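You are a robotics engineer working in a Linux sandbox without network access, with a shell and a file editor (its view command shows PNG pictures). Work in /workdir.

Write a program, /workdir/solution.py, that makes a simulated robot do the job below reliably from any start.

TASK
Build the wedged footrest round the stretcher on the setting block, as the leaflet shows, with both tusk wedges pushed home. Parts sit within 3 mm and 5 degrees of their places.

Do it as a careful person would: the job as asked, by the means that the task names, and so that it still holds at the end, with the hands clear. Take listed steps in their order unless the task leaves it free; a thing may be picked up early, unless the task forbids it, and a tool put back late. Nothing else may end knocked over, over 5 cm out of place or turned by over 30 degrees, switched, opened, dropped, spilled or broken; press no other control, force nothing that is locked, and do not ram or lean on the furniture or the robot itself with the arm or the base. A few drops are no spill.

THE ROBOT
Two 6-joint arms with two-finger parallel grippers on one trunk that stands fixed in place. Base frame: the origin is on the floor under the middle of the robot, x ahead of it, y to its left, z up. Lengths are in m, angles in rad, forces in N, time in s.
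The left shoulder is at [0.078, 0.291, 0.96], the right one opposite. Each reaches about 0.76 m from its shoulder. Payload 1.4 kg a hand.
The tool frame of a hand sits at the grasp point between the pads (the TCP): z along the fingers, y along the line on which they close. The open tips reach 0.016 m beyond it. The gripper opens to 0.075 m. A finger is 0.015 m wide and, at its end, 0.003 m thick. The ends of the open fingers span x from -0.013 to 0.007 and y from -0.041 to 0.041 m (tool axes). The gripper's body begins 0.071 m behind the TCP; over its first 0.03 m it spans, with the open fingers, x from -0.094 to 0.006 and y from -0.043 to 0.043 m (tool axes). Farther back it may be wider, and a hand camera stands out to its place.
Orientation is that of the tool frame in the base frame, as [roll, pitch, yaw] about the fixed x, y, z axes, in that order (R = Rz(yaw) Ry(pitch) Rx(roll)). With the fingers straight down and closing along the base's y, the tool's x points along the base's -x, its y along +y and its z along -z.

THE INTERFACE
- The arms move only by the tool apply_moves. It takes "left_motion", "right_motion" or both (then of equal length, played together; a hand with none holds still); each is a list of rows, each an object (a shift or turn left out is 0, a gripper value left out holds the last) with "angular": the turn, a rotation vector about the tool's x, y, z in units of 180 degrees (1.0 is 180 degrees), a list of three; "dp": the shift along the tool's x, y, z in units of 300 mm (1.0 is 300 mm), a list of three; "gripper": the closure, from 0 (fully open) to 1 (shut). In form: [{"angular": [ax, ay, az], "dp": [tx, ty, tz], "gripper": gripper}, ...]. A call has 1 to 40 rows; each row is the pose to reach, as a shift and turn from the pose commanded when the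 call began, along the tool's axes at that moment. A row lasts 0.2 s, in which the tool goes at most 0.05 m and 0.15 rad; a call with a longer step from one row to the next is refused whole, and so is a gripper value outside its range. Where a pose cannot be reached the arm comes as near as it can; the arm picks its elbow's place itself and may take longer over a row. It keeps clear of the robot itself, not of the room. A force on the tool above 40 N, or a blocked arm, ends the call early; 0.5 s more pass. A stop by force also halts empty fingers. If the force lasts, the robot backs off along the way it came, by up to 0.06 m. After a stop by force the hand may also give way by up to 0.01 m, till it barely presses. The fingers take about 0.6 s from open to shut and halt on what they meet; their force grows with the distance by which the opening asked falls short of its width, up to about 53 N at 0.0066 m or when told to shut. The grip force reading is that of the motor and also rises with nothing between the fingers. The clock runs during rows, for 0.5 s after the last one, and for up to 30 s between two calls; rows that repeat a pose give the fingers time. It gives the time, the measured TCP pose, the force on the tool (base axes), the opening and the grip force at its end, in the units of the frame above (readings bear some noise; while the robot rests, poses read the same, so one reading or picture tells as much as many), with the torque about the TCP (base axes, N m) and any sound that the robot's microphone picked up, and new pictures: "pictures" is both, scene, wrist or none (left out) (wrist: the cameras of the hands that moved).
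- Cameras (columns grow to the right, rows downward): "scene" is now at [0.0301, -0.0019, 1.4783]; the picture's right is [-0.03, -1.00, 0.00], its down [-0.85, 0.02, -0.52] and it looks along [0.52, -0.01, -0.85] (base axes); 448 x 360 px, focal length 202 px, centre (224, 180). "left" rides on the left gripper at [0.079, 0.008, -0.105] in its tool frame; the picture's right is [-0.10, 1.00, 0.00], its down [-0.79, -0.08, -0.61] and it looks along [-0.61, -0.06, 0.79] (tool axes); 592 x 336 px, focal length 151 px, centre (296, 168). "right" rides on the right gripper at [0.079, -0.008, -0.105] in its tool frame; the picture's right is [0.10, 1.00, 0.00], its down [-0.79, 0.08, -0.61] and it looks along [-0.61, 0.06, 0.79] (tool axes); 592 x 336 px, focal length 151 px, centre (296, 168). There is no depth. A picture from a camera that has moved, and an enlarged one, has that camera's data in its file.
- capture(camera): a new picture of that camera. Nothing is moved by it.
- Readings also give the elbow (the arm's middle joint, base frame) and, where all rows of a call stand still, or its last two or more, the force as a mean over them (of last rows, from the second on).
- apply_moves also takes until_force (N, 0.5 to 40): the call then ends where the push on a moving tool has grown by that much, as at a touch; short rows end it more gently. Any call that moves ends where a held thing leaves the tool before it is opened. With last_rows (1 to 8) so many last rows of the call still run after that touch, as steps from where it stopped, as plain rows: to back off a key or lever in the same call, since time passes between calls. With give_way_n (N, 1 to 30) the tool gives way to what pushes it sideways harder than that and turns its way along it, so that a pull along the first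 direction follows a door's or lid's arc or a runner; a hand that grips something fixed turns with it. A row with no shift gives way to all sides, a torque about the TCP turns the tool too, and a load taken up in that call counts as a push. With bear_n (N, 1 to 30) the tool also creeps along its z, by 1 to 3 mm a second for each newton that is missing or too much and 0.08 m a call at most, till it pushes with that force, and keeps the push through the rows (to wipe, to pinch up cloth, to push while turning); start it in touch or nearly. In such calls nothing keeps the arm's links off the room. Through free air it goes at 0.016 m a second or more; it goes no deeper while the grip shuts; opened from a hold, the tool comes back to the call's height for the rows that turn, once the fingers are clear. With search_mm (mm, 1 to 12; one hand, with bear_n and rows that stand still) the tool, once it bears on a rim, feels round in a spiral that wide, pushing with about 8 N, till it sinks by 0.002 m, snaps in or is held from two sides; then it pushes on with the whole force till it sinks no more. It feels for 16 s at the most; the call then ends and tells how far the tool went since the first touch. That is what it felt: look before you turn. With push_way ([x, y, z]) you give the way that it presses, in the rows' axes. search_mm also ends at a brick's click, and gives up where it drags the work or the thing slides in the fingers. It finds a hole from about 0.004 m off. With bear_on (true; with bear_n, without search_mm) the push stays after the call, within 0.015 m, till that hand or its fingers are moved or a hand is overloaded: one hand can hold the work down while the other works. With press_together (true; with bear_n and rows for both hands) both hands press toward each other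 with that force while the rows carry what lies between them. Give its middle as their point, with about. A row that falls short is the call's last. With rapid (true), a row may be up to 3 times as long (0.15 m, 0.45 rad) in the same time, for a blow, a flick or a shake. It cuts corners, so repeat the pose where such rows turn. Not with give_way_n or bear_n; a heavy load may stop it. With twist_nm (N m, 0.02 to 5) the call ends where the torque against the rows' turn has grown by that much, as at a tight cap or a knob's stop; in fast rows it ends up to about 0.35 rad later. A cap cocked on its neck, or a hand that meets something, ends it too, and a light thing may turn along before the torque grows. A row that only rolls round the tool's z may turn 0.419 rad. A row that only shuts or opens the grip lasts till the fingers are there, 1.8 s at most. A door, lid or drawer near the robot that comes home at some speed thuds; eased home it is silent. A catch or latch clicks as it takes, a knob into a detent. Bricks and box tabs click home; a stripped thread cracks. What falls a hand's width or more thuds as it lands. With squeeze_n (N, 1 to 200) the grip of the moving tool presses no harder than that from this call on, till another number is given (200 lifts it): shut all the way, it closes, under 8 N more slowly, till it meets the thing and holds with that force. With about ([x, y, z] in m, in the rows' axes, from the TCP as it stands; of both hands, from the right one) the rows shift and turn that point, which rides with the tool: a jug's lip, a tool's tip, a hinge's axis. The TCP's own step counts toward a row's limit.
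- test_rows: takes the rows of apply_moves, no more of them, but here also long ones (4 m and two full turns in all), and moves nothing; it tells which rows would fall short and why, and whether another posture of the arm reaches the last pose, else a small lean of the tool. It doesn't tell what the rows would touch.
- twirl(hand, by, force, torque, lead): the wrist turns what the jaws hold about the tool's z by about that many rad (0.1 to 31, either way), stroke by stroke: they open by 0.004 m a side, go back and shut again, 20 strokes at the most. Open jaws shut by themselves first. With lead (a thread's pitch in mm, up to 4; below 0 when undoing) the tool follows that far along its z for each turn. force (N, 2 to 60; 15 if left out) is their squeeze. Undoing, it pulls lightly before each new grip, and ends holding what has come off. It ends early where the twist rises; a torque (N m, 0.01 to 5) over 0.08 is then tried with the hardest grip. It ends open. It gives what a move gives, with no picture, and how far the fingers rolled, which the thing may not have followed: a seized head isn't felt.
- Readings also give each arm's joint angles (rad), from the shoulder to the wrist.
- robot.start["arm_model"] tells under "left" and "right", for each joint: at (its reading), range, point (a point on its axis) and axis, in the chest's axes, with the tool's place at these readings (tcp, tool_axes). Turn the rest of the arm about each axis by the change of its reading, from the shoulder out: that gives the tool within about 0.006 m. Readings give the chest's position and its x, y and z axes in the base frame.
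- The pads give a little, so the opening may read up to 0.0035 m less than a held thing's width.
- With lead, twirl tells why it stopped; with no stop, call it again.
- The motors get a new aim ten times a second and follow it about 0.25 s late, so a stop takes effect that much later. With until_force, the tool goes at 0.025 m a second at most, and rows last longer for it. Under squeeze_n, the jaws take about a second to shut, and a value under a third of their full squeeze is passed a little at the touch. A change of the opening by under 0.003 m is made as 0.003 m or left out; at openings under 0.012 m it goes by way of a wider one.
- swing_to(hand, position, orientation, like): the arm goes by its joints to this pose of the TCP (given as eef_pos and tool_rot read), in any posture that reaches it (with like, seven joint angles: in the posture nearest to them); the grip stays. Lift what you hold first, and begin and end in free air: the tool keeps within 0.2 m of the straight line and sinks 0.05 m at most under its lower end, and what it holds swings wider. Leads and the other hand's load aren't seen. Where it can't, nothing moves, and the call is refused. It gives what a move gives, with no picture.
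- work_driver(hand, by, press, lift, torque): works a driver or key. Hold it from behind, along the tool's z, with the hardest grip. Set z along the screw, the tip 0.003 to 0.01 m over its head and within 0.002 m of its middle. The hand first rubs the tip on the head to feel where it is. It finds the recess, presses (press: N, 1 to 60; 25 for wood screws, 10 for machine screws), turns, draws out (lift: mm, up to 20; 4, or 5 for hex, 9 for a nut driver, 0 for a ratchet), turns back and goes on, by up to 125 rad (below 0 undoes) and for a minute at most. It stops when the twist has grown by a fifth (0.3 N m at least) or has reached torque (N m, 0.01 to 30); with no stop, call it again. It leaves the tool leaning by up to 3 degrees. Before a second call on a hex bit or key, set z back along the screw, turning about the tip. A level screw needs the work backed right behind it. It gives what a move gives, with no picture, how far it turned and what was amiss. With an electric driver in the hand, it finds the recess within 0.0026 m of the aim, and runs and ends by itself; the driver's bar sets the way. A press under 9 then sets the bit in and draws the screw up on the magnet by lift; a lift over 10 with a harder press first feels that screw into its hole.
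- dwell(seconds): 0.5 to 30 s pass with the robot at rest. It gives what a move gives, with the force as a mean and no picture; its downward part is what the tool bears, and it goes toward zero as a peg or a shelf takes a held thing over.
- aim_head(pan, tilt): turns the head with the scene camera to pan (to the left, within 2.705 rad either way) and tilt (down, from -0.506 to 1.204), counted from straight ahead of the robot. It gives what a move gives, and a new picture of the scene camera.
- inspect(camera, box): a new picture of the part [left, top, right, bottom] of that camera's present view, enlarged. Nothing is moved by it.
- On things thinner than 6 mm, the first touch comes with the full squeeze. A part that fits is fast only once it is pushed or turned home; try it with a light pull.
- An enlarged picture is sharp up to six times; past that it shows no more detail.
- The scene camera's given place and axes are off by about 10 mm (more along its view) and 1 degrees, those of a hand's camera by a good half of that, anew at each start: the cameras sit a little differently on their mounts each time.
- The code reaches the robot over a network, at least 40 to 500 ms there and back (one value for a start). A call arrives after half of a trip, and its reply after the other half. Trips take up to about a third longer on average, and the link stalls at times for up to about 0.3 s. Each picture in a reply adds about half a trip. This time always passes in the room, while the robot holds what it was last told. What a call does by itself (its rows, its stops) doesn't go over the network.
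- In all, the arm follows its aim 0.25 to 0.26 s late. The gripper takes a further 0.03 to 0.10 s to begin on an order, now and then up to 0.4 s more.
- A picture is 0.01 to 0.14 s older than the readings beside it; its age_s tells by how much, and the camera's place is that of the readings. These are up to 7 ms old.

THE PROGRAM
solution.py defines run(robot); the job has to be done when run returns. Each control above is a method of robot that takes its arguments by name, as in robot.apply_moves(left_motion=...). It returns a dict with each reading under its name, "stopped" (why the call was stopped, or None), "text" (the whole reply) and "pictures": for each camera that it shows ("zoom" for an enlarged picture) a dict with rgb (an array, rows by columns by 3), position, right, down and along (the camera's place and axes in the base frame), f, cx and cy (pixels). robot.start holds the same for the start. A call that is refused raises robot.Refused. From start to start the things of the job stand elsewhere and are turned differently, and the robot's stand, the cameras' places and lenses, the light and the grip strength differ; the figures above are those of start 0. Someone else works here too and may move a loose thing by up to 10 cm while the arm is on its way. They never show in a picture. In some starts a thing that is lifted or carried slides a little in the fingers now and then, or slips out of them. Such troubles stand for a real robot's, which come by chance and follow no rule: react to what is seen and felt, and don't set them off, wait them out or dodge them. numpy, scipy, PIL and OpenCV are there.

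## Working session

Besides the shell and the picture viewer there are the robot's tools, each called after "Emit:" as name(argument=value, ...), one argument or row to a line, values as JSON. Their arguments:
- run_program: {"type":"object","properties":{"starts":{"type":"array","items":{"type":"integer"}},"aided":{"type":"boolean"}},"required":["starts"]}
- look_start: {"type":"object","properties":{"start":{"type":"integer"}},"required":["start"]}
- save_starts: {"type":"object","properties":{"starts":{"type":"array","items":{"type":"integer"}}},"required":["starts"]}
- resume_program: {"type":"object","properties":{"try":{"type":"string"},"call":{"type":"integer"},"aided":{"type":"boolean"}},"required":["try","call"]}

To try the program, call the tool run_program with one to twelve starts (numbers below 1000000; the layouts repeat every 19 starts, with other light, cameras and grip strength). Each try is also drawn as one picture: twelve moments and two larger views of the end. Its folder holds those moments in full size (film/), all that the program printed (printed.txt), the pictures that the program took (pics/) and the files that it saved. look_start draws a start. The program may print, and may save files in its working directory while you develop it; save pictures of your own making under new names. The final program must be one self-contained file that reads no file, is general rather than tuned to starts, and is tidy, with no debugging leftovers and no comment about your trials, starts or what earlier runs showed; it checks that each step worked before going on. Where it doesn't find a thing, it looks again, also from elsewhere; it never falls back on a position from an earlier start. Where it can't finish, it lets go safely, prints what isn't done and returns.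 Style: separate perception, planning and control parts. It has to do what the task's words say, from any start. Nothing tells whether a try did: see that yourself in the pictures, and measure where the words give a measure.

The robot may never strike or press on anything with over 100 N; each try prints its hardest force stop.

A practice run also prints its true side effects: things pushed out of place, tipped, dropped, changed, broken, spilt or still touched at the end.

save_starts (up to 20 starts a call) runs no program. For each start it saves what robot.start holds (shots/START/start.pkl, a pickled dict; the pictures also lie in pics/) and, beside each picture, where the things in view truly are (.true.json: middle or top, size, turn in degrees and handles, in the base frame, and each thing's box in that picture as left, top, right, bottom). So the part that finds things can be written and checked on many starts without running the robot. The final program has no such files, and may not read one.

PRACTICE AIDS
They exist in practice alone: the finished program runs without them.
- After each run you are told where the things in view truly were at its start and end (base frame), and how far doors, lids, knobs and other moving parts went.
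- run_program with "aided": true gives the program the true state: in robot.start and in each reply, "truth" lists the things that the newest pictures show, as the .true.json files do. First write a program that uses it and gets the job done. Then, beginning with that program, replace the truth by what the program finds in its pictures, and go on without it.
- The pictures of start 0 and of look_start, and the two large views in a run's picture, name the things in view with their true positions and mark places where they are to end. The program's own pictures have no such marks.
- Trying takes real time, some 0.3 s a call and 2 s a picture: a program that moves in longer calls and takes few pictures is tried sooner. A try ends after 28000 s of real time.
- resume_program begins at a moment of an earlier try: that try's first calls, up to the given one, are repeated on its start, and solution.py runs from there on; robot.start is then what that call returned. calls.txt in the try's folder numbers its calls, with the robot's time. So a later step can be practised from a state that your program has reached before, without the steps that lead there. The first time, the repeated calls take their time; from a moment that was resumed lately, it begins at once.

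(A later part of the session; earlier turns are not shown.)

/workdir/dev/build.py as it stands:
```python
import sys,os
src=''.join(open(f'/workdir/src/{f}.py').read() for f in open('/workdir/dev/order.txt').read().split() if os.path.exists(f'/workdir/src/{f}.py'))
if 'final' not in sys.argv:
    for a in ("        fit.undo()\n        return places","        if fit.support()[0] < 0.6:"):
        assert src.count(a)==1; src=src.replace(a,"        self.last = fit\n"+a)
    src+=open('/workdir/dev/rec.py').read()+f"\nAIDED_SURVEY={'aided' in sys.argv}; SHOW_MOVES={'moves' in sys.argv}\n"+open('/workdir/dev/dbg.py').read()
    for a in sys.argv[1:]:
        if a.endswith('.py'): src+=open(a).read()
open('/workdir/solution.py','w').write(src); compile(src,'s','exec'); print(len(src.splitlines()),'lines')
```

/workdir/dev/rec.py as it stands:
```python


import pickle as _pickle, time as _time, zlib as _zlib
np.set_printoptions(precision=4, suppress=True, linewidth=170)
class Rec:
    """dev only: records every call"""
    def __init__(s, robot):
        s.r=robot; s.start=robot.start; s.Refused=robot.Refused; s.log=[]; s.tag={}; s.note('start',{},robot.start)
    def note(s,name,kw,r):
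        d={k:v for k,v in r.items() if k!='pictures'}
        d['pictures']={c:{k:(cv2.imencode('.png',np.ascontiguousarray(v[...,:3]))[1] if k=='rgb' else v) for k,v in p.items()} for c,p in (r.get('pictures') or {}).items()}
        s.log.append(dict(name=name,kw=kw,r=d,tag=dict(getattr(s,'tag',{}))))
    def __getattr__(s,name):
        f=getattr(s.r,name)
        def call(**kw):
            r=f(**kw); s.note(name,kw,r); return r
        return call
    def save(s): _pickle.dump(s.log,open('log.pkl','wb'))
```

View /workdir/runs/038_start169/film.png

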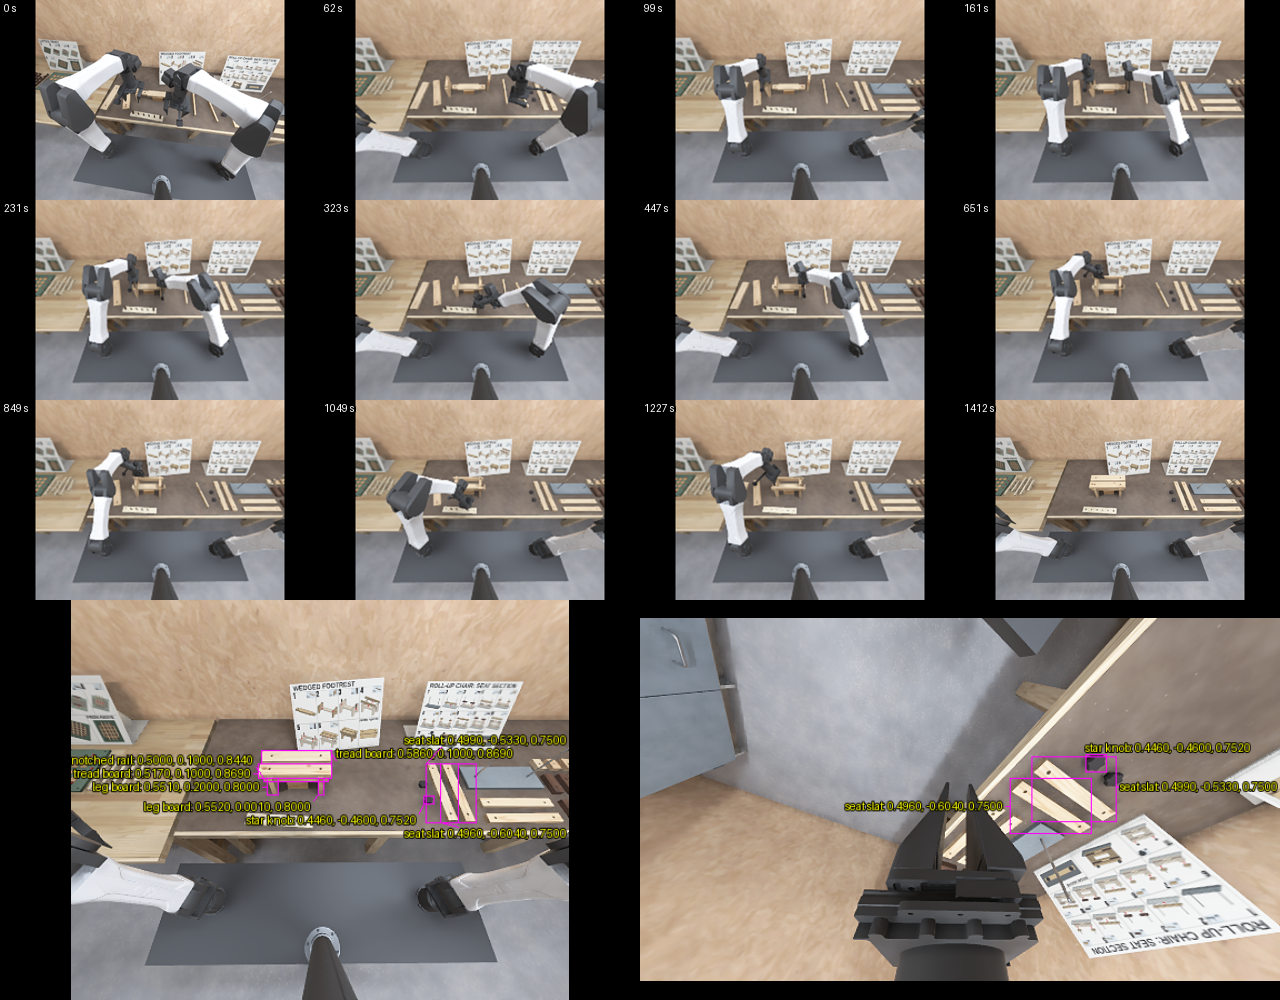

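```bash
cd /workdir; cp solution.py /workdir/dev/final_038.py; head -c 600 runs/038_start1{65,66,69,71}/printed.txt; grep -c Trouble runs/038*/printed.txt; grep -il "left the tool\|thud" runs/038*/calls.txt; head -3 runs/038_start165/calls.txt | cut -c1-200
```

```text
==> runs/038_start165/printed.txt <==
The footrest is built.

==> runs/038_start166/printed.txt <==
The footrest is built.

==> runs/038_start169/printed.txt <==
The footrest is built.

==> runs/038_start171/printed.txt <==
The footrest is built.
runs/038_start165/printed.txt:0
runs/038_start166/printed.txt:0
runs/038_start167/printed.txt:0
runs/038_start168/printed.txt:0
runs/038_start169/printed.txt:0
runs/038_start170/printed.txt:0
runs/038_start171/printed.txt:0
runs/038_start172/printed.txt:0
1 0.1 s inspect
2 0.9 s inspect
3 2.3 s swing_to
```

Emit:
run_program(
  starts=[173,174,175,176,177,178,179,180],
)

```text
start 173: the program ran to its end; ended at 927 s after 592 calls; force stops 0; side effects: none; picture: runs/039_start173/film.png
truly, at the start (base frame, m): leg board middle [0.296, 0.306, 0.8], turned -84.0 degrees; tusk wedge middle [0.276, 0.199, 0.777], turned -78.0 degrees; notched rail middle [0.343, -0.167, 0.756], turned 8.0 degrees; tread board middle [0.315, 0.37, 0.749], turned -1.0 degrees; leg board middle [0.448, -0.079, 0.8], turned -99.0 degrees; tusk wedge middle [0.321, -0.02, 0.777], turned -78.0 degrees; notched rail middle [0.477, -0.232, 0.756], turned -1.0 degrees; tread board middle [0.399, 0.516, 0.749], turned 4.0 degrees; walnut peg middle [0.285, 0.157, 0.766], turned -78.0 degrees; walnut peg middle [0.294, 0.114, 0.766], turned -78.0 degrees; walnut peg middle [0.303, 0.071, 0.766], turned -78.0 degrees; walnut peg middle [0.312, 0.028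, 0.766], turned -78.0 degrees; star knob middle [0.296, -0.46, 0.752], turned 90.0 degrees; star knob middle [0.376, -0.46, 0.752], turned 90.0 degrees; tenoned stretcher middle [0.401, 0.1, 0.799], turned -90.0 degrees; peg holder middle [0.298, 0.092, 0.749], turned -78.0 degrees
truly, at the end (base frame, m): leg board middle [0.4, 0.2, 0.8], turned -90.0 degrees; tusk wedge middle [0.401, -0.018, 0.805], turned -90.0 degrees; notched rail middle [0.453, 0.1, 0.844], turned -90.0 degrees; tread board middle [0.366, 0.1, 0.869], turned -90.0 degrees; leg board middle [0.401, 0.0, 0.8], turned -90.0 degrees; tusk wedge middle [0.4, 0.218, 0.805], turned 90.0 degrees; notched rail middle [0.349, 0.1, 0.844], turned 90.0 degrees; tread board middle [0.436, 0.101, 0.869], turned -90.0 degrees; walnut peg middle [0.435, 0.2, 0.858], turned -57.0 degrees; walnut peg middle [0.366, 0.0, 0.858], turned 138.0 degrees; walnut peg middle [0.436, 0.001, 0.858], turned -126.0 degrees; walnut peg middle [0.366, 0.2, 0.858], turned -31.0 degrees; star knob middle [0.296, -0.46, 0.752], turned 90.0 degrees; seat slat middle [0.349, -0.533, 0.75], turned 0.0 degrees; seat slat middle [0.346, -0.604, 0.75], turned 0.0 degrees; star knob middle [0.376, -0.46, 0.752], turned 90.0 degrees
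The footrest is built.

start 174: the program ran to its end; ended at 1371 s after 869 calls; force stops 0; side effects: none; picture: runs/039_start174/film.png
truly, at the start (base frame, m): leg board middle [0.567, 0.029, 0.8], turned -94.0 degrees; tusk wedge middle [0.391, 0.024, 0.777], turned -82.0 degrees; notched rail middle [0.389, -0.435, 0.756], turned 59.0 degrees; tread board middle [0.481, 0.113, 0.749], turned -5.0 degrees; leg board middle [0.563, -0.381, 0.8], turned -80.0 degrees; tusk wedge middle [0.424, -0.198, 0.777], turned -82.0 degrees; notched rail middle [0.609, -0.158, 0.756], turned 101.0 degrees; tread board middle [0.5, 0.25, 0.749], turned 6.0 degrees; walnut peg middle [0.397, -0.019, 0.766], turned -82.0 degrees; walnut peg middle [0.404, -0.062, 0.766], turned -82.0 degrees; walnut peg middle [0.41, -0.106, 0.766], turned -82.0 degrees; walnut peg middle [0.416, -0.149, 0.766], turned -82.0 degrees; peg holder middle [0.407, -0.084, 0.749], turned -82.0 degrees; tenoned stretcher middle [0.551, -0.15, 0.799], turned -90.0 degrees
truly, at the end (base frame, m): leg board middle [0.551, -0.051, 0.8], turned -90.0 degrees; tusk wedge middle [0.552, -0.033, 0.805], turned 90.0 degrees; notched rail middle [0.499, -0.15, 0.844], turned 90.0 degrees; tread board middle [0.585, -0.15, 0.869], turned 89.0 degrees; leg board middle [0.55, -0.25, 0.8], turned -90.0 degrees; tusk wedge middle [0.55, -0.268, 0.805], turned -90.0 degrees; notched rail middle [0.602, -0.151, 0.844], turned 90.0 degrees; tread board middle [0.515, -0.151, 0.869], turned -90.0 degrees; walnut peg middle [0.515, -0.25, 0.858], turned 146.0 degrees; walnut peg middle [0.587, -0.051, 0.858], turned -35.0 degrees; walnut peg middle [0.585, -0.251, 0.858], turned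 -11.0 degrees; walnut peg middle [0.516, -0.051, 0.858], turned -11.0 degrees; star knob middle [0.446, -0.71, 0.752], turned 90.0 degrees
The footrest is built.

start 175: the program ran to its end; ended at 1058 s after 647 calls; force stops 0; side effects: none; picture: runs/039_start175/film.png
truly, at the start (base frame, m): leg board middle [0.439, 0.296, 0.8], turned -100.0 degrees; tusk wedge middle [0.399, 0.211, 0.777], turned -99.0 degrees; notched rail middle [0.437, -0.225, 0.756], turned 165.0 degrees; tread board middle [0.421, 0.393, 0.749], turned -8.0 degrees; leg board middle [0.605, -0.113, 0.8], turned -61.0 degrees; tusk wedge middle [0.364, -0.01, 0.777], turned -99.0 degrees; notched rail middle [0.463, -0.335, 0.756], turned -173.0 degrees; tread board middle [0.437, 0.497, 0.749], turned 179.0 degrees; walnut peg middle [0.392, 0.168, 0.766], turned -99.0 degrees; walnut peg middle [0.385, 0.125, 0.766], turned -99.0 degrees; walnut peg middle [0.378, 0.081, 0.766], turned -99.0 degrees; walnut peg middle [0.371, 0.038, 0.766], turned -99.0 degrees; peg holder middle [0.382, 0.103, 0.749], turned -99.0 degrees; tenoned stretcher middle [0.501, 0.1, 0.799], turned -90.0 degrees
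truly, at the end (base frame, m): leg board middle [0.5, 0.199, 0.8], turned -90.0 degrees; tusk wedge middle [0.5, 0.217, 0.805], turned 90.0 degrees; notched rail middle [0.552, 0.099, 0.844], turned 90.0 degrees; tread board middle [0.466, 0.098, 0.869], turned -89.0 degrees; leg board middle [0.501, -0.001, 0.8], turned -89.0 degrees; tusk wedge middle [0.502, -0.019, 0.805], turned -89.0 degrees; notched rail middle [0.449, 0.099, 0.844], turned -90.0 degrees; tread board middle [0.535, 0.099, 0.869], turned 91.0 degrees; walnut peg middle [0.537, -0.001, 0.858], turned -179.0 degrees; walnut peg middle [0.465, 0.199, 0.858], turned -87.0 degrees; walnut peg middle [0.534, 0.199, 0.858], turned -145.0 degrees; walnut peg middle [0.467, -0.001, 0.858], turned -101.0 degrees; star knob middle [0.396, -0.46, 0.752], turned 90.0 degrees; seat slat middle [0.449, -0.533, 0.75], turned 1.0 degrees; seat slat middle [0.446, -0.604, 0.75], turned 0.0 degrees; star knob middle [0.476, -0.46, 0.752], turned 90.0 degrees
The footrest is built.

start 176: the program ran to its end; ended at 999 s after 636 calls; force stops 0; side effects: none; picture: runs/039_start176/film.png
truly, at the start (base frame, m): leg board middle [0.419, 0.233, 0.8], turned -88.0 degrees; tusk wedge middle [0.262, 0.087, 0.777], turned -77.0 degrees; notched rail middle [0.373, -0.253, 0.756], turned 11.0 degrees; tread board middle [0.49, 0.319, 0.749], turned -5.0 degrees; leg board middle [0.427, -0.135, 0.8], turned -79.0 degrees; tusk wedge middle [0.313, -0.131, 0.777], turned -77.0 degrees; notched rail middle [0.397, -0.389, 0.756], turned -169.0 degrees; tread board middle [0.525, 0.436, 0.749], turned 9.0 degrees; walnut peg middle [0.272, 0.045, 0.766], turned -77.0 degrees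; walnut peg middle [0.282, 0.002, 0.766], turned -77.0 degrees; walnut peg middle [0.292, -0.041, 0.766], turned -77.0 degrees; walnut peg middle [0.302, -0.083, 0.766], turned -77.0 degrees; peg holder middle [0.287, -0.019, 0.749], turned -77.0 degrees; tenoned stretcher middle [0.451, 0.05, 0.799], turned -90.0 degrees
truly, at the end (base frame, m): leg board middle [0.451, 0.151, 0.8], turned -90.0 degrees; tusk wedge middle [0.45, -0.067, 0.805], turned -90.0 degrees; notched rail middle [0.398, 0.051, 0.844], turned 90.0 degrees; tread board middle [0.416, 0.051, 0.869], turned -90.0 degrees; leg board middle [0.45, -0.049, 0.8], turned -90.0 degrees; tusk wedge middle [0.451, 0.169, 0.805], turned 90.0 degrees; notched rail middle [0.502, 0.051, 0.844], turned -90.0 degrees; tread board middle [0.485, 0.051, 0.869], turned -90.0 degrees; walnut peg middle [0.416, 0.151, 0.858], turned -91.0 degrees; walnut peg middle [0.484, -0.049, 0.858], turned -147.0 degrees; walnut peg middle [0.415, -0.049, 0.858], turned -93.0 degrees; walnut peg middle [0.486, 0.151, 0.858], turned -87.0 degrees; star knob middle [0.346, -0.51, 0.752], turned 90.0 degrees; seat slat middle [0.399, -0.583, 0.75], turned 1.0 degrees; seat slat middle [0.396, -0.654, 0.75], turned 0.0 degrees; star knob middle [0.426, -0.51, 0.752], turned 90.0 degrees
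The footrest is built.

start 177: the program ran to its end; ended at 910 s after 607 calls; force stops 0; side effects: none; picture: runs/039_start177/film.png
truly, at the start (base frame, m): leg board middle [0.387, 0.146, 0.8], turned -89.0 degrees; tusk wedge middle [0.333, 0.079, 0.777], turned -122.0 degrees; notched rail middle [0.402, -0.345, 0.756], turned 17.0 degrees; tread board middle [0.338, 0.206, 0.749], turned 2.0 degrees; leg board middle [0.406, -0.252, 0.8], turned -87.0 degrees; tusk wedge middle [0.215, -0.111, 0.777], turned -122.0 degrees; notched rail middle [0.413, -0.469, 0.756], turned -177.0 degrees; tread board middle [0.347, 0.351, 0.749], turned 7.0 degrees; walnut peg middle [0.31, 0.043, 0.766], turned -122.0 degrees; walnut peg middle [0.287, 0.005, 0.766], turned -122.0 degrees; walnut peg middle [0.263, -0.032, 0.766], turned -122.0 degrees; walnut peg middle [0.24, -0.069, 0.766], turned -122.0 degrees; tenoned stretcher middle [0.401, -0.05, 0.799], turned -90.0 degrees; peg holder middle [0.275, -0.013, 0.749], turned -122.0 degrees; leaflet middle [0.661, -0.052, 0.873], turned -75.0 degrees
truly, at the end (base frame, m): leg board middle [0.4, 0.051, 0.8], turned -90.0 degrees; tusk wedge middle [0.4, 0.069, 0.805], turned 90.0 degrees; notched rail middle [0.349, -0.05, 0.844], turned 90.0 degrees; tread board middle [0.367, -0.05, 0.869], turned -90.0 degrees; leg board middle [0.401, -0.149, 0.8], turned -90.0 degrees; tusk wedge middle [0.401, -0.167, 0.805], turned -90.0 degrees; notched rail middle [0.453, -0.049, 0.844], turned -90.0 degrees; tread board middle [0.436, -0.05, 0.869], turned -90.0 degrees; walnut peg middle [0.366, 0.051, 0.858], turned -101.0 degrees; walnut peg middle [0.367, -0.149, 0.858],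 turned 124.0 degrees; walnut peg middle [0.435, 0.051, 0.858], turned -10.0 degrees; walnut peg middle [0.436, -0.149, 0.858], turned 169.0 degrees; star knob middle [0.296, -0.61, 0.752], turned 90.0 degrees; star knob middle [0.376, -0.61, 0.752], turned 90.0 degrees; seat slat middle [0.349, -0.683, 0.75], turned 1.0 degrees; seat slat middle [0.346, -0.754, 0.75], turned 0.0 degrees
The footrest is built.

start 178: the program ran to its end; ended at 1532 s after 759 calls; force stops 0; side effects: none; picture: runs/039_start178/film.png
truly, at the start (base frame, m): leg board middle [0.452, 0.23, 0.8], turned -98.0 degrees; tusk wedge middle [0.382, -0.004, 0.777], turned -101.0 degrees; notched rail middle [0.446, -0.275, 0.756], turned 0.0 degrees; tread board middle [0.416, 0.344, 0.749], turned 20.0 degrees; leg board middle [0.555, -0.211, 0.8], turned -98.0 degrees; tusk wedge middle [0.338, -0.223, 0.777], turned -101.0 degrees; notched rail middle [0.519, -0.409, 0.756], turned 47.0 degrees; tread board middle [0.528, 0.112, 0.749], turned 5.0 degrees; walnut peg middle [0.374, -0.046, 0.766], turned -101.0 degrees; walnut peg middle [0.365, -0.089, 0.766], turned -101.0 degrees; walnut peg middle [0.357, -0.132, 0.766], turned -101.0 degrees; walnut peg middle [0.348, -0.175, 0.766], turned -101.0 degrees; star knob middle [0.396, -0.56, 0.752], turned 90.0 degrees; tenoned stretcher middle [0.501, 0.0, 0.799], turned -90.0 degrees; star knob middle [0.476, -0.56, 0.752], turned 90.0 degrees; peg holder middle [0.361, -0.111, 0.749], turned -101.0 degrees
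truly, at the end (base frame, m): leg board middle [0.502, 0.101, 0.8], turned -90.0 degrees; tusk wedge middle [0.502, 0.119, 0.805], turned 90.0 degrees; notched rail middle [0.553, 0.001, 0.844], turned 90.0 degrees; tread board middle [0.536, 0.0, 0.869], turned -90.0 degrees; leg board middle [0.501, -0.099, 0.8], turned -90.0 degrees; tusk wedge middle [0.501, -0.117, 0.805], turned -90.0 degrees; notched rail middle [0.449, 0.001, 0.844], turned 90.0 degrees; tread board middle [0.466, 0.0, 0.869], turned -90.0 degrees; walnut peg middle [0.536, -0.1, 0.858], turned -169.0 degrees; walnut peg middle [0.536, 0.101, 0.858], turned -126.0 degrees; walnut peg middle [0.466, -0.099, 0.858], turned 169.0 degrees; walnut peg middle [0.467, 0.101, 0.858], turned -133.0 degrees; star knob middle [0.396, -0.56, 0.752], turned 90.0 degrees; seat slat middle [0.449, -0.633, 0.75], turned 1.0 degrees; star knob middle [0.476, -0.56, 0.752], turned 90.0 degrees; seat slat middle [0.446, -0.704, 0.75], turned 0.0 degrees
Trouble: the tread can't be got out of the way
The footrest is built.

start 179: the program ran to its end; ended at 849 s after 593 calls; force stops 0; side effects: none; picture: runs/039_start179/film.png
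truly, at the start (base frame, m): leg board middle [0.443, 0.186, 0.8], turned -100.0 degrees; tusk wedge middle [0.324, 0.057, 0.777], turned -88.0 degrees; notched rail middle [0.418, -0.244, 0.756], turned 8.0 degrees; tread board middle [0.424, 0.254, 0.749], turned 0.0 degrees; leg board middle [0.465, -0.184, 0.8], turned -91.0 degrees; tusk wedge middle [0.333, -0.167, 0.777], turned -88.0 degrees; notched rail middle [0.626, -0.427, 0.756], turned 86.0 degrees; tread board middle [0.414, 0.345, 0.749], turned -5.0 degrees; walnut peg middle [0.325, 0.014, 0.766], turned -88.0 degrees; walnut peg middle [0.327, -0.03, 0.766], turned -88.0 degrees; walnut peg middle [0.329, -0.074, 0.766], turned -88.0 degrees; walnut peg middle [0.331, -0.118, 0.766], turned -88.0 degrees; peg holder middle [0.328, -0.052, 0.749], turned -88.0 degrees; tenoned stretcher middle [0.501, 0.0, 0.799], turned -90.0 degrees
truly, at the end (base frame, m): leg board middle [0.5, 0.101, 0.8], turned -89.0 degrees; tusk wedge middle [0.5, 0.119, 0.805], turned 91.0 degrees; notched rail middle [0.553, 0.001, 0.844], turned 91.0 degrees; tread board middle [0.466, 0.001, 0.869], turned -89.0 degrees; leg board middle [0.502, -0.099, 0.8], turned -89.0 degrees; tusk wedge middle [0.502, -0.117, 0.805], turned -89.0 degrees; notched rail middle [0.449, 0.0, 0.844], turned -89.0 degrees; tread board middle [0.536, 0.001, 0.869], turned -89.0 degrees; walnut peg middle [0.535, 0.101, 0.858], turned -145.0 degrees; walnut peg middle [0.537, -0.099, 0.858], turned -78.0 degrees; walnut peg middle [0.467, -0.099, 0.858], turned -168.0 degrees; walnut peg middle [0.465, 0.1, 0.858], turned -56.0 degrees; star knob middle [0.396, -0.56, 0.752], turned 90.0 degrees; seat slat middle [0.449, -0.633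, 0.75], turned 1.0 degrees; star knob middle [0.476, -0.56, 0.752], turned 90.0 degrees; seat slat middle [0.446, -0.704, 0.75], turned 0.0 degrees
The footrest is built.

start 180: the program ran to its end; ended at 1011 s after 711 calls; force stops 0; side effects: none; picture: runs/039_start180/film.png
truly, at the start (base frame, m): leg board middle [0.534, 0.109, 0.8], turned -105.0 degrees; tusk wedge middle [0.262, 0.001, 0.777], turned -64.0 degrees; notched rail middle [0.378, -0.371, 0.756], turned -12.0 degrees; tread board middle [0.403, 0.19, 0.749], turned 0.0 degrees; leg board middle [0.497, -0.28, 0.8], turned -98.0 degrees; tusk wedge middle [0.362, -0.2, 0.777], turned -64.0 degrees; notched rail middle [0.423, -0.528, 0.756], turned 21.0 degrees; tread board middle [0.475, 0.292, 0.749], turned -11.0 degrees; walnut peg middle [0.281, -0.038, 0.766], turned -64.0 degrees; walnut peg middle [0.301, -0.077, 0.766], turned -64.0 degrees; walnut peg middle [0.32, -0.117, 0.766], turned -64.0 degrees; walnut peg middle [0.34, -0.156, 0.766], turned -64.0 degrees; tenoned stretcher middle [0.451, -0.1, 0.799], turned -90.0 degrees; peg holder middle [0.311, -0.097, 0.749], turned -64.0 degrees; leaflet middle [0.737, -0.178, 0.873], turned -85.0 degrees
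truly, at the end (base frame, m): leg board middle [0.45, 0.0, 0.8], turned -90.0 degrees; tusk wedge middle [0.451, -0.218, 0.805], turned -90.0 degrees; notched rail middle [0.399, -0.1, 0.844], turned 90.0 degrees; tread board middle [0.416, -0.1, 0.869], turned -90.0 degrees; leg board middle [0.451, -0.2, 0.8], turned -90.0 degrees; tusk wedge middle [0.45, 0.018, 0.805], turned 90.0 degrees; notched rail middle [0.503, -0.099, 0.844], turned 90.0 degrees; tread board middle [0.486, -0.099, 0.869], turned -90.0 degrees; walnut peg middle [0.486, -0.199, 0.858], turned 146.0 degrees; walnut peg middle [0.415, 0.0, 0.858], turned -129.0 degrees; walnut peg middle [0.416, -0.199, 0.858], turned 125.0 degrees; walnut peg middle [0.485, 0.0, 0.858], turned -123.0 degrees; star knob middle [0.346, -0.66, 0.752], turned 90.0 degrees; star knob middle [0.426, -0.66, 0.752], turned 90.0 degrees; seat slat middle [0.399, -0.733, 0.75], turned 1.0 degrees; seat slat middle [0.396, -0.804, 0.75], turned 0.0 degrees
The footrest is built.
```

Emit:
run_program(
  starts=[181,182,183,184,185,186,187,188],
)

```text
start 181: the program ran to its end; ended at 1235 s after 702 calls; force stops 0; side effects: none; picture: runs/040_start181/film.png
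truly, at the start (base frame, m): leg board middle [0.445, 0.198, 0.8], turned -90.0 degrees; tusk wedge middle [0.384, 0.122, 0.777], turned -118.0 degrees; notched rail middle [0.349, -0.309, 0.756], turned -9.0 degrees; tread board middle [0.377, 0.279, 0.749], turned -2.0 degrees; leg board middle [0.496, -0.204, 0.8], turned -94.0 degrees; tusk wedge middle [0.281, -0.077, 0.777], turned -118.0 degrees; notched rail middle [0.527, -0.419, 0.756], turned 160.0 degrees; tread board middle [0.443, 0.405, 0.749], turned -11.0 degrees; walnut peg middle [0.364, 0.083, 0.766], turned -118.0 degrees; walnut peg middle [0.344, 0.044, 0.766], turned -118.0 degrees; walnut peg middle [0.324, 0.005, 0.766], turned -118.0 degrees; walnut peg middle [0.303, -0.034, 0.766], turned -118.0 degrees; peg holder middle [0.334, 0.025, 0.749], turned -118.0 degrees; tenoned stretcher middle [0.451, 0.0, 0.799], turned -90.0 degrees
truly, at the end (base frame, m): leg board middle [0.452, 0.101, 0.8], turned -91.0 degrees; tusk wedge middle [0.453, 0.119, 0.805], turned 89.0 degrees; notched rail middle [0.503, 0.0, 0.844], turned 89.0 degrees; tread board middle [0.416, 0.0, 0.869], turned -90.0 degrees; leg board middle [0.45, -0.099, 0.8], turned -91.0 degrees; tusk wedge middle [0.45, -0.117, 0.805], turned -91.0 degrees; notched rail middle [0.399, 0.001, 0.844], turned -91.0 degrees; tread board middle [0.486, 0.0, 0.869], turned -91.0 degrees; walnut peg middle [0.417, 0.101, 0.858], turned -54.0 degrees; walnut peg middle [0.487, 0.1, 0.858], turned -101.0 degrees; walnut peg middle [0.415, -0.099, 0.858], turned -172.0 degrees; walnut peg middle [0.485, -0.1, 0.858], turned -34.0 degrees; star knob middle [0.346, -0.56, 0.752], turned 90.0 degrees; seat slat middle [0.399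, -0.633, 0.75], turned 1.0 degrees; star knob middle [0.426, -0.56, 0.752], turned 90.0 degrees; seat slat middle [0.396, -0.704, 0.75], turned 0.0 degrees
Trouble: stopped in row 5 (left hand): the held thing left the tool; the commanded pose is now the measured one
The footrest is built.

start 182: the program ran to its end; ended at 979 s after 650 calls; force stops 0; side effects: none; picture: runs/040_start182/film.png
truly, at the start (base frame, m): leg board middle [0.371, 0.199, 0.8], turned -88.0 degrees; tusk wedge middle [0.384, 0.146, 0.777], turned -91.0 degrees; notched rail middle [0.514, -0.402, 0.756], turned 20.0 degrees; tread board middle [0.467, 0.332, 0.749], turned -10.0 degrees; leg board middle [0.41, -0.174, 0.8], turned -62.0 degrees; tusk wedge middle [0.381, -0.078, 0.777], turned -91.0 degrees; notched rail middle [0.409, -0.276, 0.756], turned 175.0 degrees; tread board middle [0.515, 0.433, 0.749], turned 179.0 degrees; walnut peg middle [0.384, 0.103, 0.766], turned -91.0 degrees; walnut peg middle [0.383, 0.059, 0.766], turned -91.0 degrees; walnut peg middle [0.383, 0.015, 0.766], turned -91.0 degrees; walnut peg middle [0.382, -0.029, 0.766], turned -91.0 degrees; peg holder middle [0.383, 0.037, 0.749], turned -91.0 degrees; tenoned stretcher middle [0.501, 0.05, 0.799], turned -90.0 degrees
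truly, at the end (base frame, m): leg board middle [0.502, 0.15, 0.8], turned -90.0 degrees; tusk wedge middle [0.502, 0.168, 0.805], turned 90.0 degrees; notched rail middle [0.553, 0.05, 0.844], turned 90.0 degrees; tread board middle [0.467, 0.05, 0.869], turned -90.0 degrees; leg board middle [0.501, -0.05, 0.8], turned -90.0 degrees; tusk wedge middle [0.501, -0.068, 0.805], turned -90.0 degrees; notched rail middle [0.449, 0.05, 0.844], turned -90.0 degrees; tread board middle [0.537, 0.05, 0.869], turned 90.0 degrees; walnut peg middle [0.536, -0.05, 0.858], turned -79.0 degrees; walnut peg middle [0.466, -0.049, 0.858], turned -180.0 degrees; walnut peg middle [0.466, 0.15, 0.858], turned -34.0 degrees; walnut peg middle [0.537, 0.15, 0.858], turned -14.0 degrees; star knob middle [0.396, -0.51, 0.752], turned 90.0 degrees; seat slat middle [0.449, -0.583, 0.75], turned 1.0 degrees; seat slat middle [0.446, -0.654, 0.75], turned 0.0 degrees; star knob middle [0.476, -0.51, 0.752], turned 90.0 degrees
The footrest is built.

start 183: the program ran to its end; ended at 1179 s after 706 calls; force stops 0; side effects: none; picture: runs/040_start183/film.png
truly, at the start (base frame, m): leg board middle [0.654, 0.177, 0.8], turned -86.0 degrees; tusk wedge middle [0.389, 0.174, 0.777], turned -93.0 degrees; notched rail middle [0.465, -0.028, 0.756], turned -91.0 degrees; tread board middle [0.491, 0.293, 0.749], turned 0.0 degrees; leg board middle [0.555, -0.235, 0.8], turned -52.0 degrees; tusk wedge middle [0.377, -0.049, 0.777], turned -93.0 degrees; notched rail middle [0.479, -0.382, 0.756], turned -153.0 degrees; tread board middle [0.562, 0.37, 0.749], turned 0.0 degrees; walnut peg middle [0.387, 0.131, 0.766], turned -93.0 degrees; walnut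 peg middle [0.385, 0.087, 0.766], turned -93.0 degrees; walnut peg middle [0.382, 0.043, 0.766], turned -93.0 degrees; walnut peg middle [0.38, -0.001, 0.766], turned -93.0 degrees; peg holder middle [0.383, 0.065, 0.749], turned -93.0 degrees; tenoned stretcher middle [0.551, 0.0, 0.799], turned -90.0 degrees
truly, at the end (base frame, m): leg board middle [0.55, 0.101, 0.8], turned -89.0 degrees; tusk wedge middle [0.55, 0.119, 0.805], turned 91.0 degrees; notched rail middle [0.499, 0.001, 0.844], turned -89.0 degrees; tread board middle [0.516, 0.0, 0.869], turned -89.0 degrees; leg board middle [0.552, -0.099, 0.8], turned -89.0 degrees; tusk wedge middle [0.552, -0.117, 0.805], turned -89.0 degrees; notched rail middle [0.603, 0.002, 0.844], turned -89.0 degrees; tread board middle [0.586, 0.002, 0.869], turned -90.0 degrees; walnut peg middle [0.587, -0.098, 0.858], turned -81.0 degrees; walnut peg middle [0.515, 0.1, 0.858], turned -78.0 degrees; walnut peg middle [0.517, -0.099, 0.858], turned -33.0 degrees; walnut peg middle [0.585, 0.102, 0.858], turned -78.0 degrees; star knob middle [0.446, -0.56, 0.752], turned 90.0 degrees; seat slat middle [0.499, -0.633, 0.75], turned 1.0 degrees; star knob middle [0.526, -0.56, 0.752], turned 90.0 degrees
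The footrest is built.

start 184: the program ran to its end; ended at 1209 s after 822 calls; force stops 0; side effects: none; picture: runs/040_start184/film.png
truly, at the start (base frame, m): leg board middle [0.423, 0.247, 0.8], turned -76.0 degrees; tusk wedge middle [0.335, 0.138, 0.777], turned -70.0 degrees; notched rail middle [0.415, -0.243, 0.756], turned -8.0 degrees; tread board middle [0.446, 0.322, 0.749], turned 0.0 degrees; leg board middle [0.555, -0.164, 0.8], turned -74.0 degrees; tusk wedge middle [0.412, -0.073, 0.777], turned -70.0 degrees; notched rail middle [0.495, -0.321, 0.756], turned 180.0 degrees; tread board middle [0.453, 0.442, 0.749], turned -9.0 degrees; walnut peg middle [0.349, 0.097, 0.766], turned -70.0 degrees; walnut peg middle [0.365, 0.056, 0.766], turned -70.0 degrees; walnut peg middle [0.38, 0.015, 0.766], turned -70.0 degrees; walnut peg middle [0.395, -0.027, 0.766], turned -70.0 degrees; star knob middle [0.396, -0.51, 0.752], turned 90.0 degrees; tenoned stretcher middle [0.501, 0.05, 0.799], turned -90.0 degrees; peg holder middle [0.372, 0.035, 0.749], turned -70.0 degrees; star knob middle [0.476, -0.51, 0.752], turned 90.0 degrees
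truly, at the end (base frame, m): leg board middle [0.5, 0.151, 0.8], turned -90.0 degrees; tusk wedge middle [0.5, -0.067, 0.805], turned -90.0 degrees; notched rail middle [0.448, 0.051, 0.844], turned 90.0 degrees; tread board middle [0.465, 0.051, 0.869], turned -90.0 degrees; leg board middle [0.5, -0.049, 0.8], turned -90.0 degrees; tusk wedge middle [0.5, 0.169, 0.805], turned 90.0 degrees; notched rail middle [0.552, 0.051, 0.844], turned -90.0 degrees; tread board middle [0.535, 0.051, 0.869], turned -90.0 degrees; walnut peg middle [0.465, -0.049, 0.858], turned -78.0 degrees; walnut peg middle [0.535, 0.151, 0.858], turned -56.0 degrees; walnut peg middle [0.535, -0.049, 0.858], turned -34.0 degrees; walnut peg middle [0.465, 0.151, 0.858], turned -175.0 degrees; star knob middle [0.396, -0.51, 0.752], turned 90.0 degrees; seat slat middle [0.449, -0.583, 0.75], turned 1.0 degrees; seat slat middle [0.446, -0.654, 0.75], turned 0.0 degrees; star knob middle [0.476, -0.51, 0.752], turned 90.0 degrees
The footrest is built.

start 185: the program ran to its end; ended at 1154 s after 772 calls; force stops 0; side effects: none; picture: runs/040_start185/film.png
truly, at the start (base frame, m): leg board middle [0.599, 0.147, 0.8], turned -84.0 degrees; tusk wedge middle [0.348, 0.065, 0.777], turned -91.0 degrees; notched rail middle [0.454, 0.012, 0.756], turned 95.0 degrees; tread board middle [0.449, 0.229, 0.749], turned 3.0 degrees; leg board middle [0.508, -0.287, 0.8], turned -57.0 degrees; tusk wedge middle [0.342, -0.159, 0.777], turned -91.0 degrees; notched rail middle [0.509, -0.391, 0.756], turned 1.0 degrees; tread board middle [0.484, 0.32, 0.749], turned -5.0 degrees; walnut peg middle [0.347, 0.022, 0.766], turned -91.0 degrees; walnut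 peg middle [0.346, -0.022, 0.766], turned -91.0 degrees; walnut peg middle [0.345, -0.066, 0.766], turned -91.0 degrees; walnut peg middle [0.343, -0.11, 0.766], turned -91.0 degrees; peg holder middle [0.345, -0.044, 0.749], turned -91.0 degrees; tenoned stretcher middle [0.551, -0.05, 0.799], turned -90.0 degrees
truly, at the end (base frame, m): leg board middle [0.552, 0.051, 0.8], turned -91.0 degrees; tusk wedge middle [0.552, 0.069, 0.805], turned 89.0 degrees; notched rail middle [0.499, -0.048, 0.844], turned 89.0 degrees; tread board middle [0.586, -0.05, 0.869], turned 89.0 degrees; leg board middle [0.55, -0.149, 0.8], turned -91.0 degrees; tusk wedge middle [0.55, -0.167, 0.805], turned -91.0 degrees; notched rail middle [0.603, -0.05, 0.844], turned 89.0 degrees; tread board middle [0.516, -0.049, 0.869], turned -91.0 degrees; walnut peg middle [0.517, 0.051, 0.858], turned -80.0 degrees; walnut peg middle [0.585, -0.149, 0.858], turned -57.0 degrees; walnut peg middle [0.587, 0.05, 0.858], turned -80.0 degrees; walnut peg middle [0.515, -0.148, 0.858], turned -57.0 degrees; star knob middle [0.446, -0.61, 0.752], turned 90.0 degrees; seat slat middle [0.499, -0.683, 0.75], turned 1.0 degrees; star knob middle [0.526, -0.61, 0.752], turned 90.0 degrees
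Trouble: stopped in row 5 (right hand): the held thing left the tool; the commanded pose is now the measured one
The footrest is built.

start 186: the program ran to its end; ended at 1055 s after 642 calls; force stops 0; side effects: none; picture: runs/040_start186/film.png
truly, at the start (base frame, m): leg board middle [0.519, 0.177, 0.8], turned -89.0 degrees; tusk wedge middle [0.332, 0.007, 0.777], turned -91.0 degrees; notched rail middle [0.35, -0.447, 0.756], turned -18.0 degrees; tread board middle [0.381, 0.265, 0.749], turned -175.0 degrees; leg board middle [0.464, -0.257, 0.8], turned -84.0 degrees; tusk wedge middle [0.328, -0.217, 0.777], turned -91.0 degrees; notched rail middle [0.431, -0.331, 0.756], turned -12.0 degrees; tread board middle [0.436, 0.366, 0.749], turned -5.0 degrees; walnut peg middle [0.331, -0.036, 0.766], turned -91.0 degrees; walnut peg middle [0.331, -0.08, 0.766], turned -91.0 degrees; walnut peg middle [0.33, -0.124, 0.766], turned -91.0 degrees; walnut peg middle [0.329, -0.168, 0.766], turned -91.0 degrees; peg holder middle [0.33, -0.102, 0.749], turned -91.0 degrees; tenoned stretcher middle [0.451, -0.05, 0.799], turned -90.0 degrees
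truly, at the end (base frame, m): leg board middle [0.45, 0.048, 0.8], turned -90.0 degrees; tusk wedge middle [0.45, 0.066, 0.806], turned 90.0 degrees; notched rail middle [0.399, -0.052, 0.844], turned 90.0 degrees; tread board middle [0.416, -0.051, 0.869], turned 90.0 degrees; leg board middle [0.451, -0.152, 0.8], turned -90.0 degrees; tusk wedge middle [0.451, -0.17, 0.806], turned -90.0 degrees; notched rail middle [0.503, -0.051, 0.844], turned 90.0 degrees; tread board middle [0.486, -0.052, 0.869], turned -90.0 degrees; walnut peg middle [0.415, 0.049, 0.858], turned -34.0 degrees; walnut peg middle [0.486, -0.151, 0.858], turned -79.0 degrees; walnut peg middle [0.485, 0.049, 0.858], turned -101.0 degrees; walnut peg middle [0.416, -0.151, 0.858], turned -169.0 degrees; star knob middle [0.346, -0.61, 0.752], turned 90.0 degrees; seat slat middle [0.399, -0.683, 0.75], turned 1.0 degrees; star knob middle [0.426, -0.61, 0.752], turned 90.0 degrees; seat slat middle [0.396, -0.754, 0.75], turned 0.0 degrees
Trouble: the tread has been moved
The footrest is built.

start 187: the program ran to its end; ended at 1045 s after 696 calls; force stops 0; side effects: none; picture: runs/040_start187/film.png
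truly, at the start (base frame, m): leg board middle [0.453, 0.077, 0.8], turned -96.0 degrees; tusk wedge middle [0.322, 0.099, 0.777], turned -85.0 degrees; notched rail middle [0.474, -0.415, 0.756], turned -2.0 degrees; tread board middle [0.377, 0.181, 0.749], turned -2.0 degrees; leg board middle [0.338, -0.304, 0.8], turned -73.0 degrees; tusk wedge middle [0.341, -0.124, 0.777], turned -85.0 degrees; notched rail middle [0.406, -0.225, 0.756], turned 12.0 degrees; tread board middle [0.378, 0.268, 0.749], turned -2.0 degrees; walnut peg middle [0.326, 0.056, 0.766], turned -85.0 degrees; walnut peg middle [0.329, 0.013, 0.766], turned -85.0 degrees; walnut peg middle [0.333, -0.031, 0.766], turned -85.0 degrees; walnut peg middle [0.337, -0.075, 0.766], turned -85.0 degrees; tenoned stretcher middle [0.451, -0.1, 0.799], turned -90.0 degrees; peg holder middle [0.331, -0.009, 0.749], turned -85.0 degrees
truly, at the end (base frame, m): leg board middle [0.451, 0.001, 0.8], turned -90.0 degrees; tusk wedge middle [0.451, 0.019, 0.805], turned 90.0 degrees; notched rail middle [0.502, -0.099, 0.844], turned 90.0 degrees; tread board middle [0.486, -0.099, 0.869], turned 90.0 degrees; leg board middle [0.45, -0.199, 0.8], turned -90.0 degrees; tusk wedge middle [0.45, -0.217, 0.805], turned -90.0 degrees; notched rail middle [0.399, -0.099, 0.844], turned 90.0 degrees; tread board middle [0.415, -0.1, 0.869], turned -90.0 degrees; walnut peg middle [0.415, 0.001, 0.858], turned -168.0 degrees; walnut peg middle [0.485, -0.199, 0.858], turned -149.0 degrees; walnut peg middle [0.486, 0.001, 0.858], turned -46.0 degrees; walnut peg middle [0.415, -0.199, 0.858], turned 79.0 degrees; star knob middle [0.346, -0.66, 0.752], turned 90.0 degrees; star knob middle [0.426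, -0.66, 0.752], turned 90.0 degrees; seat slat middle [0.399, -0.733, 0.75], turned 1.0 degrees; seat slat middle [0.396, -0.804, 0.75], turned 0.0 degrees
Trouble: the tread has been moved
The footrest is built.

start 188: the program ran to its end; ended at 1350 s after 755 calls; force stops 0; side effects: none; picture: runs/040_start188/film.png
truly, at the start (base frame, m): leg board middle [0.553, 0.276, 0.8], turned -85.0 degrees; tusk wedge middle [0.361, 0.276, 0.777], turned -94.0 degrees; notched rail middle [0.536, -0.221, 0.756], turned -180.0 degrees; tread board middle [0.532, 0.389, 0.749], turned 15.0 degrees; leg board middle [0.618, -0.077, 0.8], turned -98.0 degrees; tusk wedge middle [0.347, 0.052, 0.777], turned -94.0 degrees; notched rail middle [0.5, -0.364, 0.756], turned 11.0 degrees; tread board middle [0.505, 0.529, 0.749], turned -5.0 degrees; walnut peg middle [0.358, 0.233, 0.766], turned -94.0 degrees; walnut peg middle [0.356, 0.189, 0.766], turned -94.0 degrees; walnut peg middle [0.353, 0.145, 0.766], turned -94.0 degrees; walnut peg middle [0.35, 0.101, 0.766], turned -94.0 degrees; peg holder middle [0.354, 0.167, 0.749], turned -94.0 degrees; tenoned stretcher middle [0.551, 0.1, 0.799], turned -90.0 degrees
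truly, at the end (base frame, m): leg board middle [0.552, 0.2, 0.8], turned -90.0 degrees; tusk wedge middle [0.552, 0.218, 0.805], turned 90.0 degrees; notched rail middle [0.604, 0.1, 0.844], turned 90.0 degrees; tread board middle [0.532, 0.389, 0.749], turned 15.0 degrees; leg board middle [0.552, 0.0, 0.8], turned -90.0 degrees; tusk wedge middle [0.552, -0.018, 0.805], turned -90.0 degrees; notched rail middle [0.5, 0.1, 0.844], turned 90.0 degrees; tread board middle [0.587, 0.099, 0.869], turned -90.0 degrees; walnut peg middle [0.517, 0.0, 0.858], turned -150.0 degrees; walnut peg middle [0.587, 0.2, 0.858], turned -101.0 degrees; walnut peg middle [0.517, 0.2, 0.858], turned 166.0 degrees; walnut peg middle [0.587, 0.0, 0.858], turned -123.0 degrees; star knob middle [0.446, -0.46, 0.752], turned 90.0 degrees; seat slat middle [0.496, -0.604, 0.75], turned 0.0 degrees; seat slat middle [0.499, -0.533, 0.75], turned 1.0 degrees
Trouble: the fingertips do not get at the rail
Trouble: the fingertips do not get at the rail
Trouble: the fingertips do not get at the rail
Trouble: the fingertips do not get at the rail
Trouble: the fingertips do not get at the rail
Trouble: the fingertips do not get at the rail
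Not done. Parts not in their places: rail, tread
```

```bash
cd /workdir; cp -r src src_ctx13c; python3 dev/build.py; tail -75 runs/040_start188/calls.txt | awk '{printf "%s:%s ",$1,substr($4,1,3)}'; ls runs/040_start188/pics | tail -70 | grep png | tr '\n' ' '
```

```text
2738 lines
681:dwe 682:app 683:dwe 684:dwe 685:ins 686:ins 687:app 688:dwe 689:dwe 690:app 691:dwe 692:app 693:dwe 694:app 695:dwe 696:dwe 697:app 698:dwe 699:app 700:dwe 701:app 702:app 703:dwe 704:app 705:dwe 706:ins 707:ins 708:app 709:app 710:dwe 711:ins 712:ins 713:ins 714:ins 715:ins 716:ins 717:ins 718:ins 719:ins 720:ins 721:ins 722:ins 723:ins 724:ins 725:ins 726:ins 727:ins 728:ins 729:ins 730:ins 731:ins 732:ins 733:ins 734:ins 735:ins 736:ins 737:ins 738:ins 739:ins 740:ins 741:ins 742:ins 743:ins 744:ins 745:ins 746:ins 747:ins 748:ins 749:ins 750:ins 751:ins 752:ins 753:ins 754:ins 755:ins 780_zoom.png 781_zoom.png 782_zoom.png 783_zoom.png 784_zoom.png 785_zoom.png 786_zoom.png 787_zoom.png 788_zoom.png 789_zoom.png 790_zoom.png 791_zoom.png 792_zoom.png 793_zoom.png 794_zoom.png 795_zoom.png 796_zoom.png 797_zoom.png 798_zoom.png 799_zoom.png 800_zoom.png 801_zoom.png 802_zoom.png 803_zoom.png 804_zoom.png 805_zoom.png 806_zoom.png 807_zoom.png 808_zoom.png 809_zoom.png 810_zoom.png 811_zoom.png 812_zoom.png 813_zoom.png 814_zoom.png 
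```

Emit:
run_program(
  starts=[188,186],
  aided=true,
)

```text
start 188: the program ran to its end; ended at 1462 s after 784 calls; force stops 0; side effects: none; picture: runs/041_start188/film.png
truly, at the start (base frame, m): leg board middle [0.553, 0.276, 0.8], turned -85.0 degrees; tusk wedge middle [0.361, 0.276, 0.777], turned -94.0 degrees; notched rail middle [0.536, -0.221, 0.756], turned -180.0 degrees; tread board middle [0.532, 0.389, 0.749], turned 15.0 degrees; leg board middle [0.618, -0.077, 0.8], turned -98.0 degrees; tusk wedge middle [0.347, 0.052, 0.777], turned -94.0 degrees; notched rail middle [0.5, -0.364, 0.756], turned 11.0 degrees; tread board middle [0.505, 0.529, 0.749], turned -5.0 degrees; walnut peg middle [0.358, 0.233, 0.766], turned -94.0 degrees; walnut peg middle [0.356, 0.189, 0.766], turned -94.0 degrees; walnut peg middle [0.353, 0.145, 0.766], turned -94.0 degrees; walnut peg middle [0.35, 0.101, 0.766], turned -94.0 degrees; peg holder middle [0.354, 0.167, 0.749], turned -94.0 degrees; tenoned stretcher middle [0.551, 0.1, 0.799], turned -90.0 degrees
truly, at the end (base frame, m): leg board middle [0.552, 0.199, 0.8], turned -90.0 degrees; tusk wedge middle [0.552, 0.217, 0.805], turned 90.0 degrees; notched rail middle [0.603, 0.099, 0.844], turned 90.0 degrees; tread board middle [0.586, 0.098, 0.869], turned -90.0 degrees; leg board middle [0.551, -0.001, 0.8], turned -90.0 degrees; tusk wedge middle [0.551, -0.019, 0.805], turned -90.0 degrees; notched rail middle [0.5, 0.1, 0.844], turned 90.0 degrees; tread board middle [0.517, 0.099, 0.869], turned -90.0 degrees; walnut peg middle [0.586, -0.001, 0.858], turned -78.0 degrees; walnut peg middle [0.587, 0.199, 0.858], turned -146.0 degrees; walnut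 peg middle [0.516, -0.001, 0.858], turned -148.0 degrees; walnut peg middle [0.517, 0.199, 0.858], turned -179.0 degrees; star knob middle [0.446, -0.46, 0.752], turned 90.0 degrees; seat slat middle [0.496, -0.604, 0.75], turned 0.0 degrees; seat slat middle [0.499, -0.533, 0.75], turned 1.0 degrees

start 186: the program ran to its end; ended at 981 s after 590 calls; force stops 0; side effects: none; picture: runs/041_start186/film.png
truly, at the start (base frame, m): leg board middle [0.519, 0.177, 0.8], turned -89.0 degrees; tusk wedge middle [0.332, 0.007, 0.777], turned -91.0 degrees; notched rail middle [0.35, -0.447, 0.756], turned -18.0 degrees; tread board middle [0.381, 0.265, 0.749], turned -175.0 degrees; leg board middle [0.464, -0.257, 0.8], turned -84.0 degrees; tusk wedge middle [0.328, -0.217, 0.777], turned -91.0 degrees; notched rail middle [0.431, -0.331, 0.756], turned -12.0 degrees; tread board middle [0.436, 0.366, 0.749], turned -5.0 degrees; walnut peg middle [0.331, -0.036, 0.766], turned -91.0 degrees; walnut peg middle [0.331, -0.08, 0.766], turned -91.0 degrees; walnut peg middle [0.33, -0.124, 0.766], turned -91.0 degrees; walnut peg middle [0.329, -0.168, 0.766], turned -91.0 degrees; peg holder middle [0.33, -0.102, 0.749], turned -91.0 degrees; tenoned stretcher middle [0.451, -0.05, 0.799], turned -90.0 degrees
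truly, at the end (base frame, m): leg board middle [0.452, 0.052, 0.8], turned -90.0 degrees; tusk wedge middle [0.452, 0.07, 0.805], turned 90.0 degrees; notched rail middle [0.4, -0.048, 0.844], turned 90.0 degrees; tread board middle [0.417, -0.049, 0.869], turned 90.0 degrees; leg board middle [0.452, -0.148, 0.8], turned -90.0 degrees; tusk wedge middle [0.452, -0.166, 0.805], turned -90.0 degrees; notched rail middle [0.504, -0.048, 0.844], turned 90.0 degrees; tread board middle [0.487, -0.049, 0.869], turned -90.0 degrees; walnut peg middle [0.417, 0.051, 0.858], turned -79.0 degrees; walnut peg middle [0.487, 0.052, 0.858], turned -146.0 degrees; walnut peg middle [0.486, -0.148, 0.858], turned -93.0 degrees; walnut peg middle [0.416, -0.149, 0.858], turned -170.0 degrees; star knob middle [0.346, -0.61, 0.752], turned 90.0 degrees; seat slat middle [0.399, -0.683, 0.75], turned 1.0 degrees; star knob middle [0.426, -0.61, 0.752], turned 90.0 degrees; seat slat middle [0.396, -0.754, 0.75], turned 0.0 degrees
```

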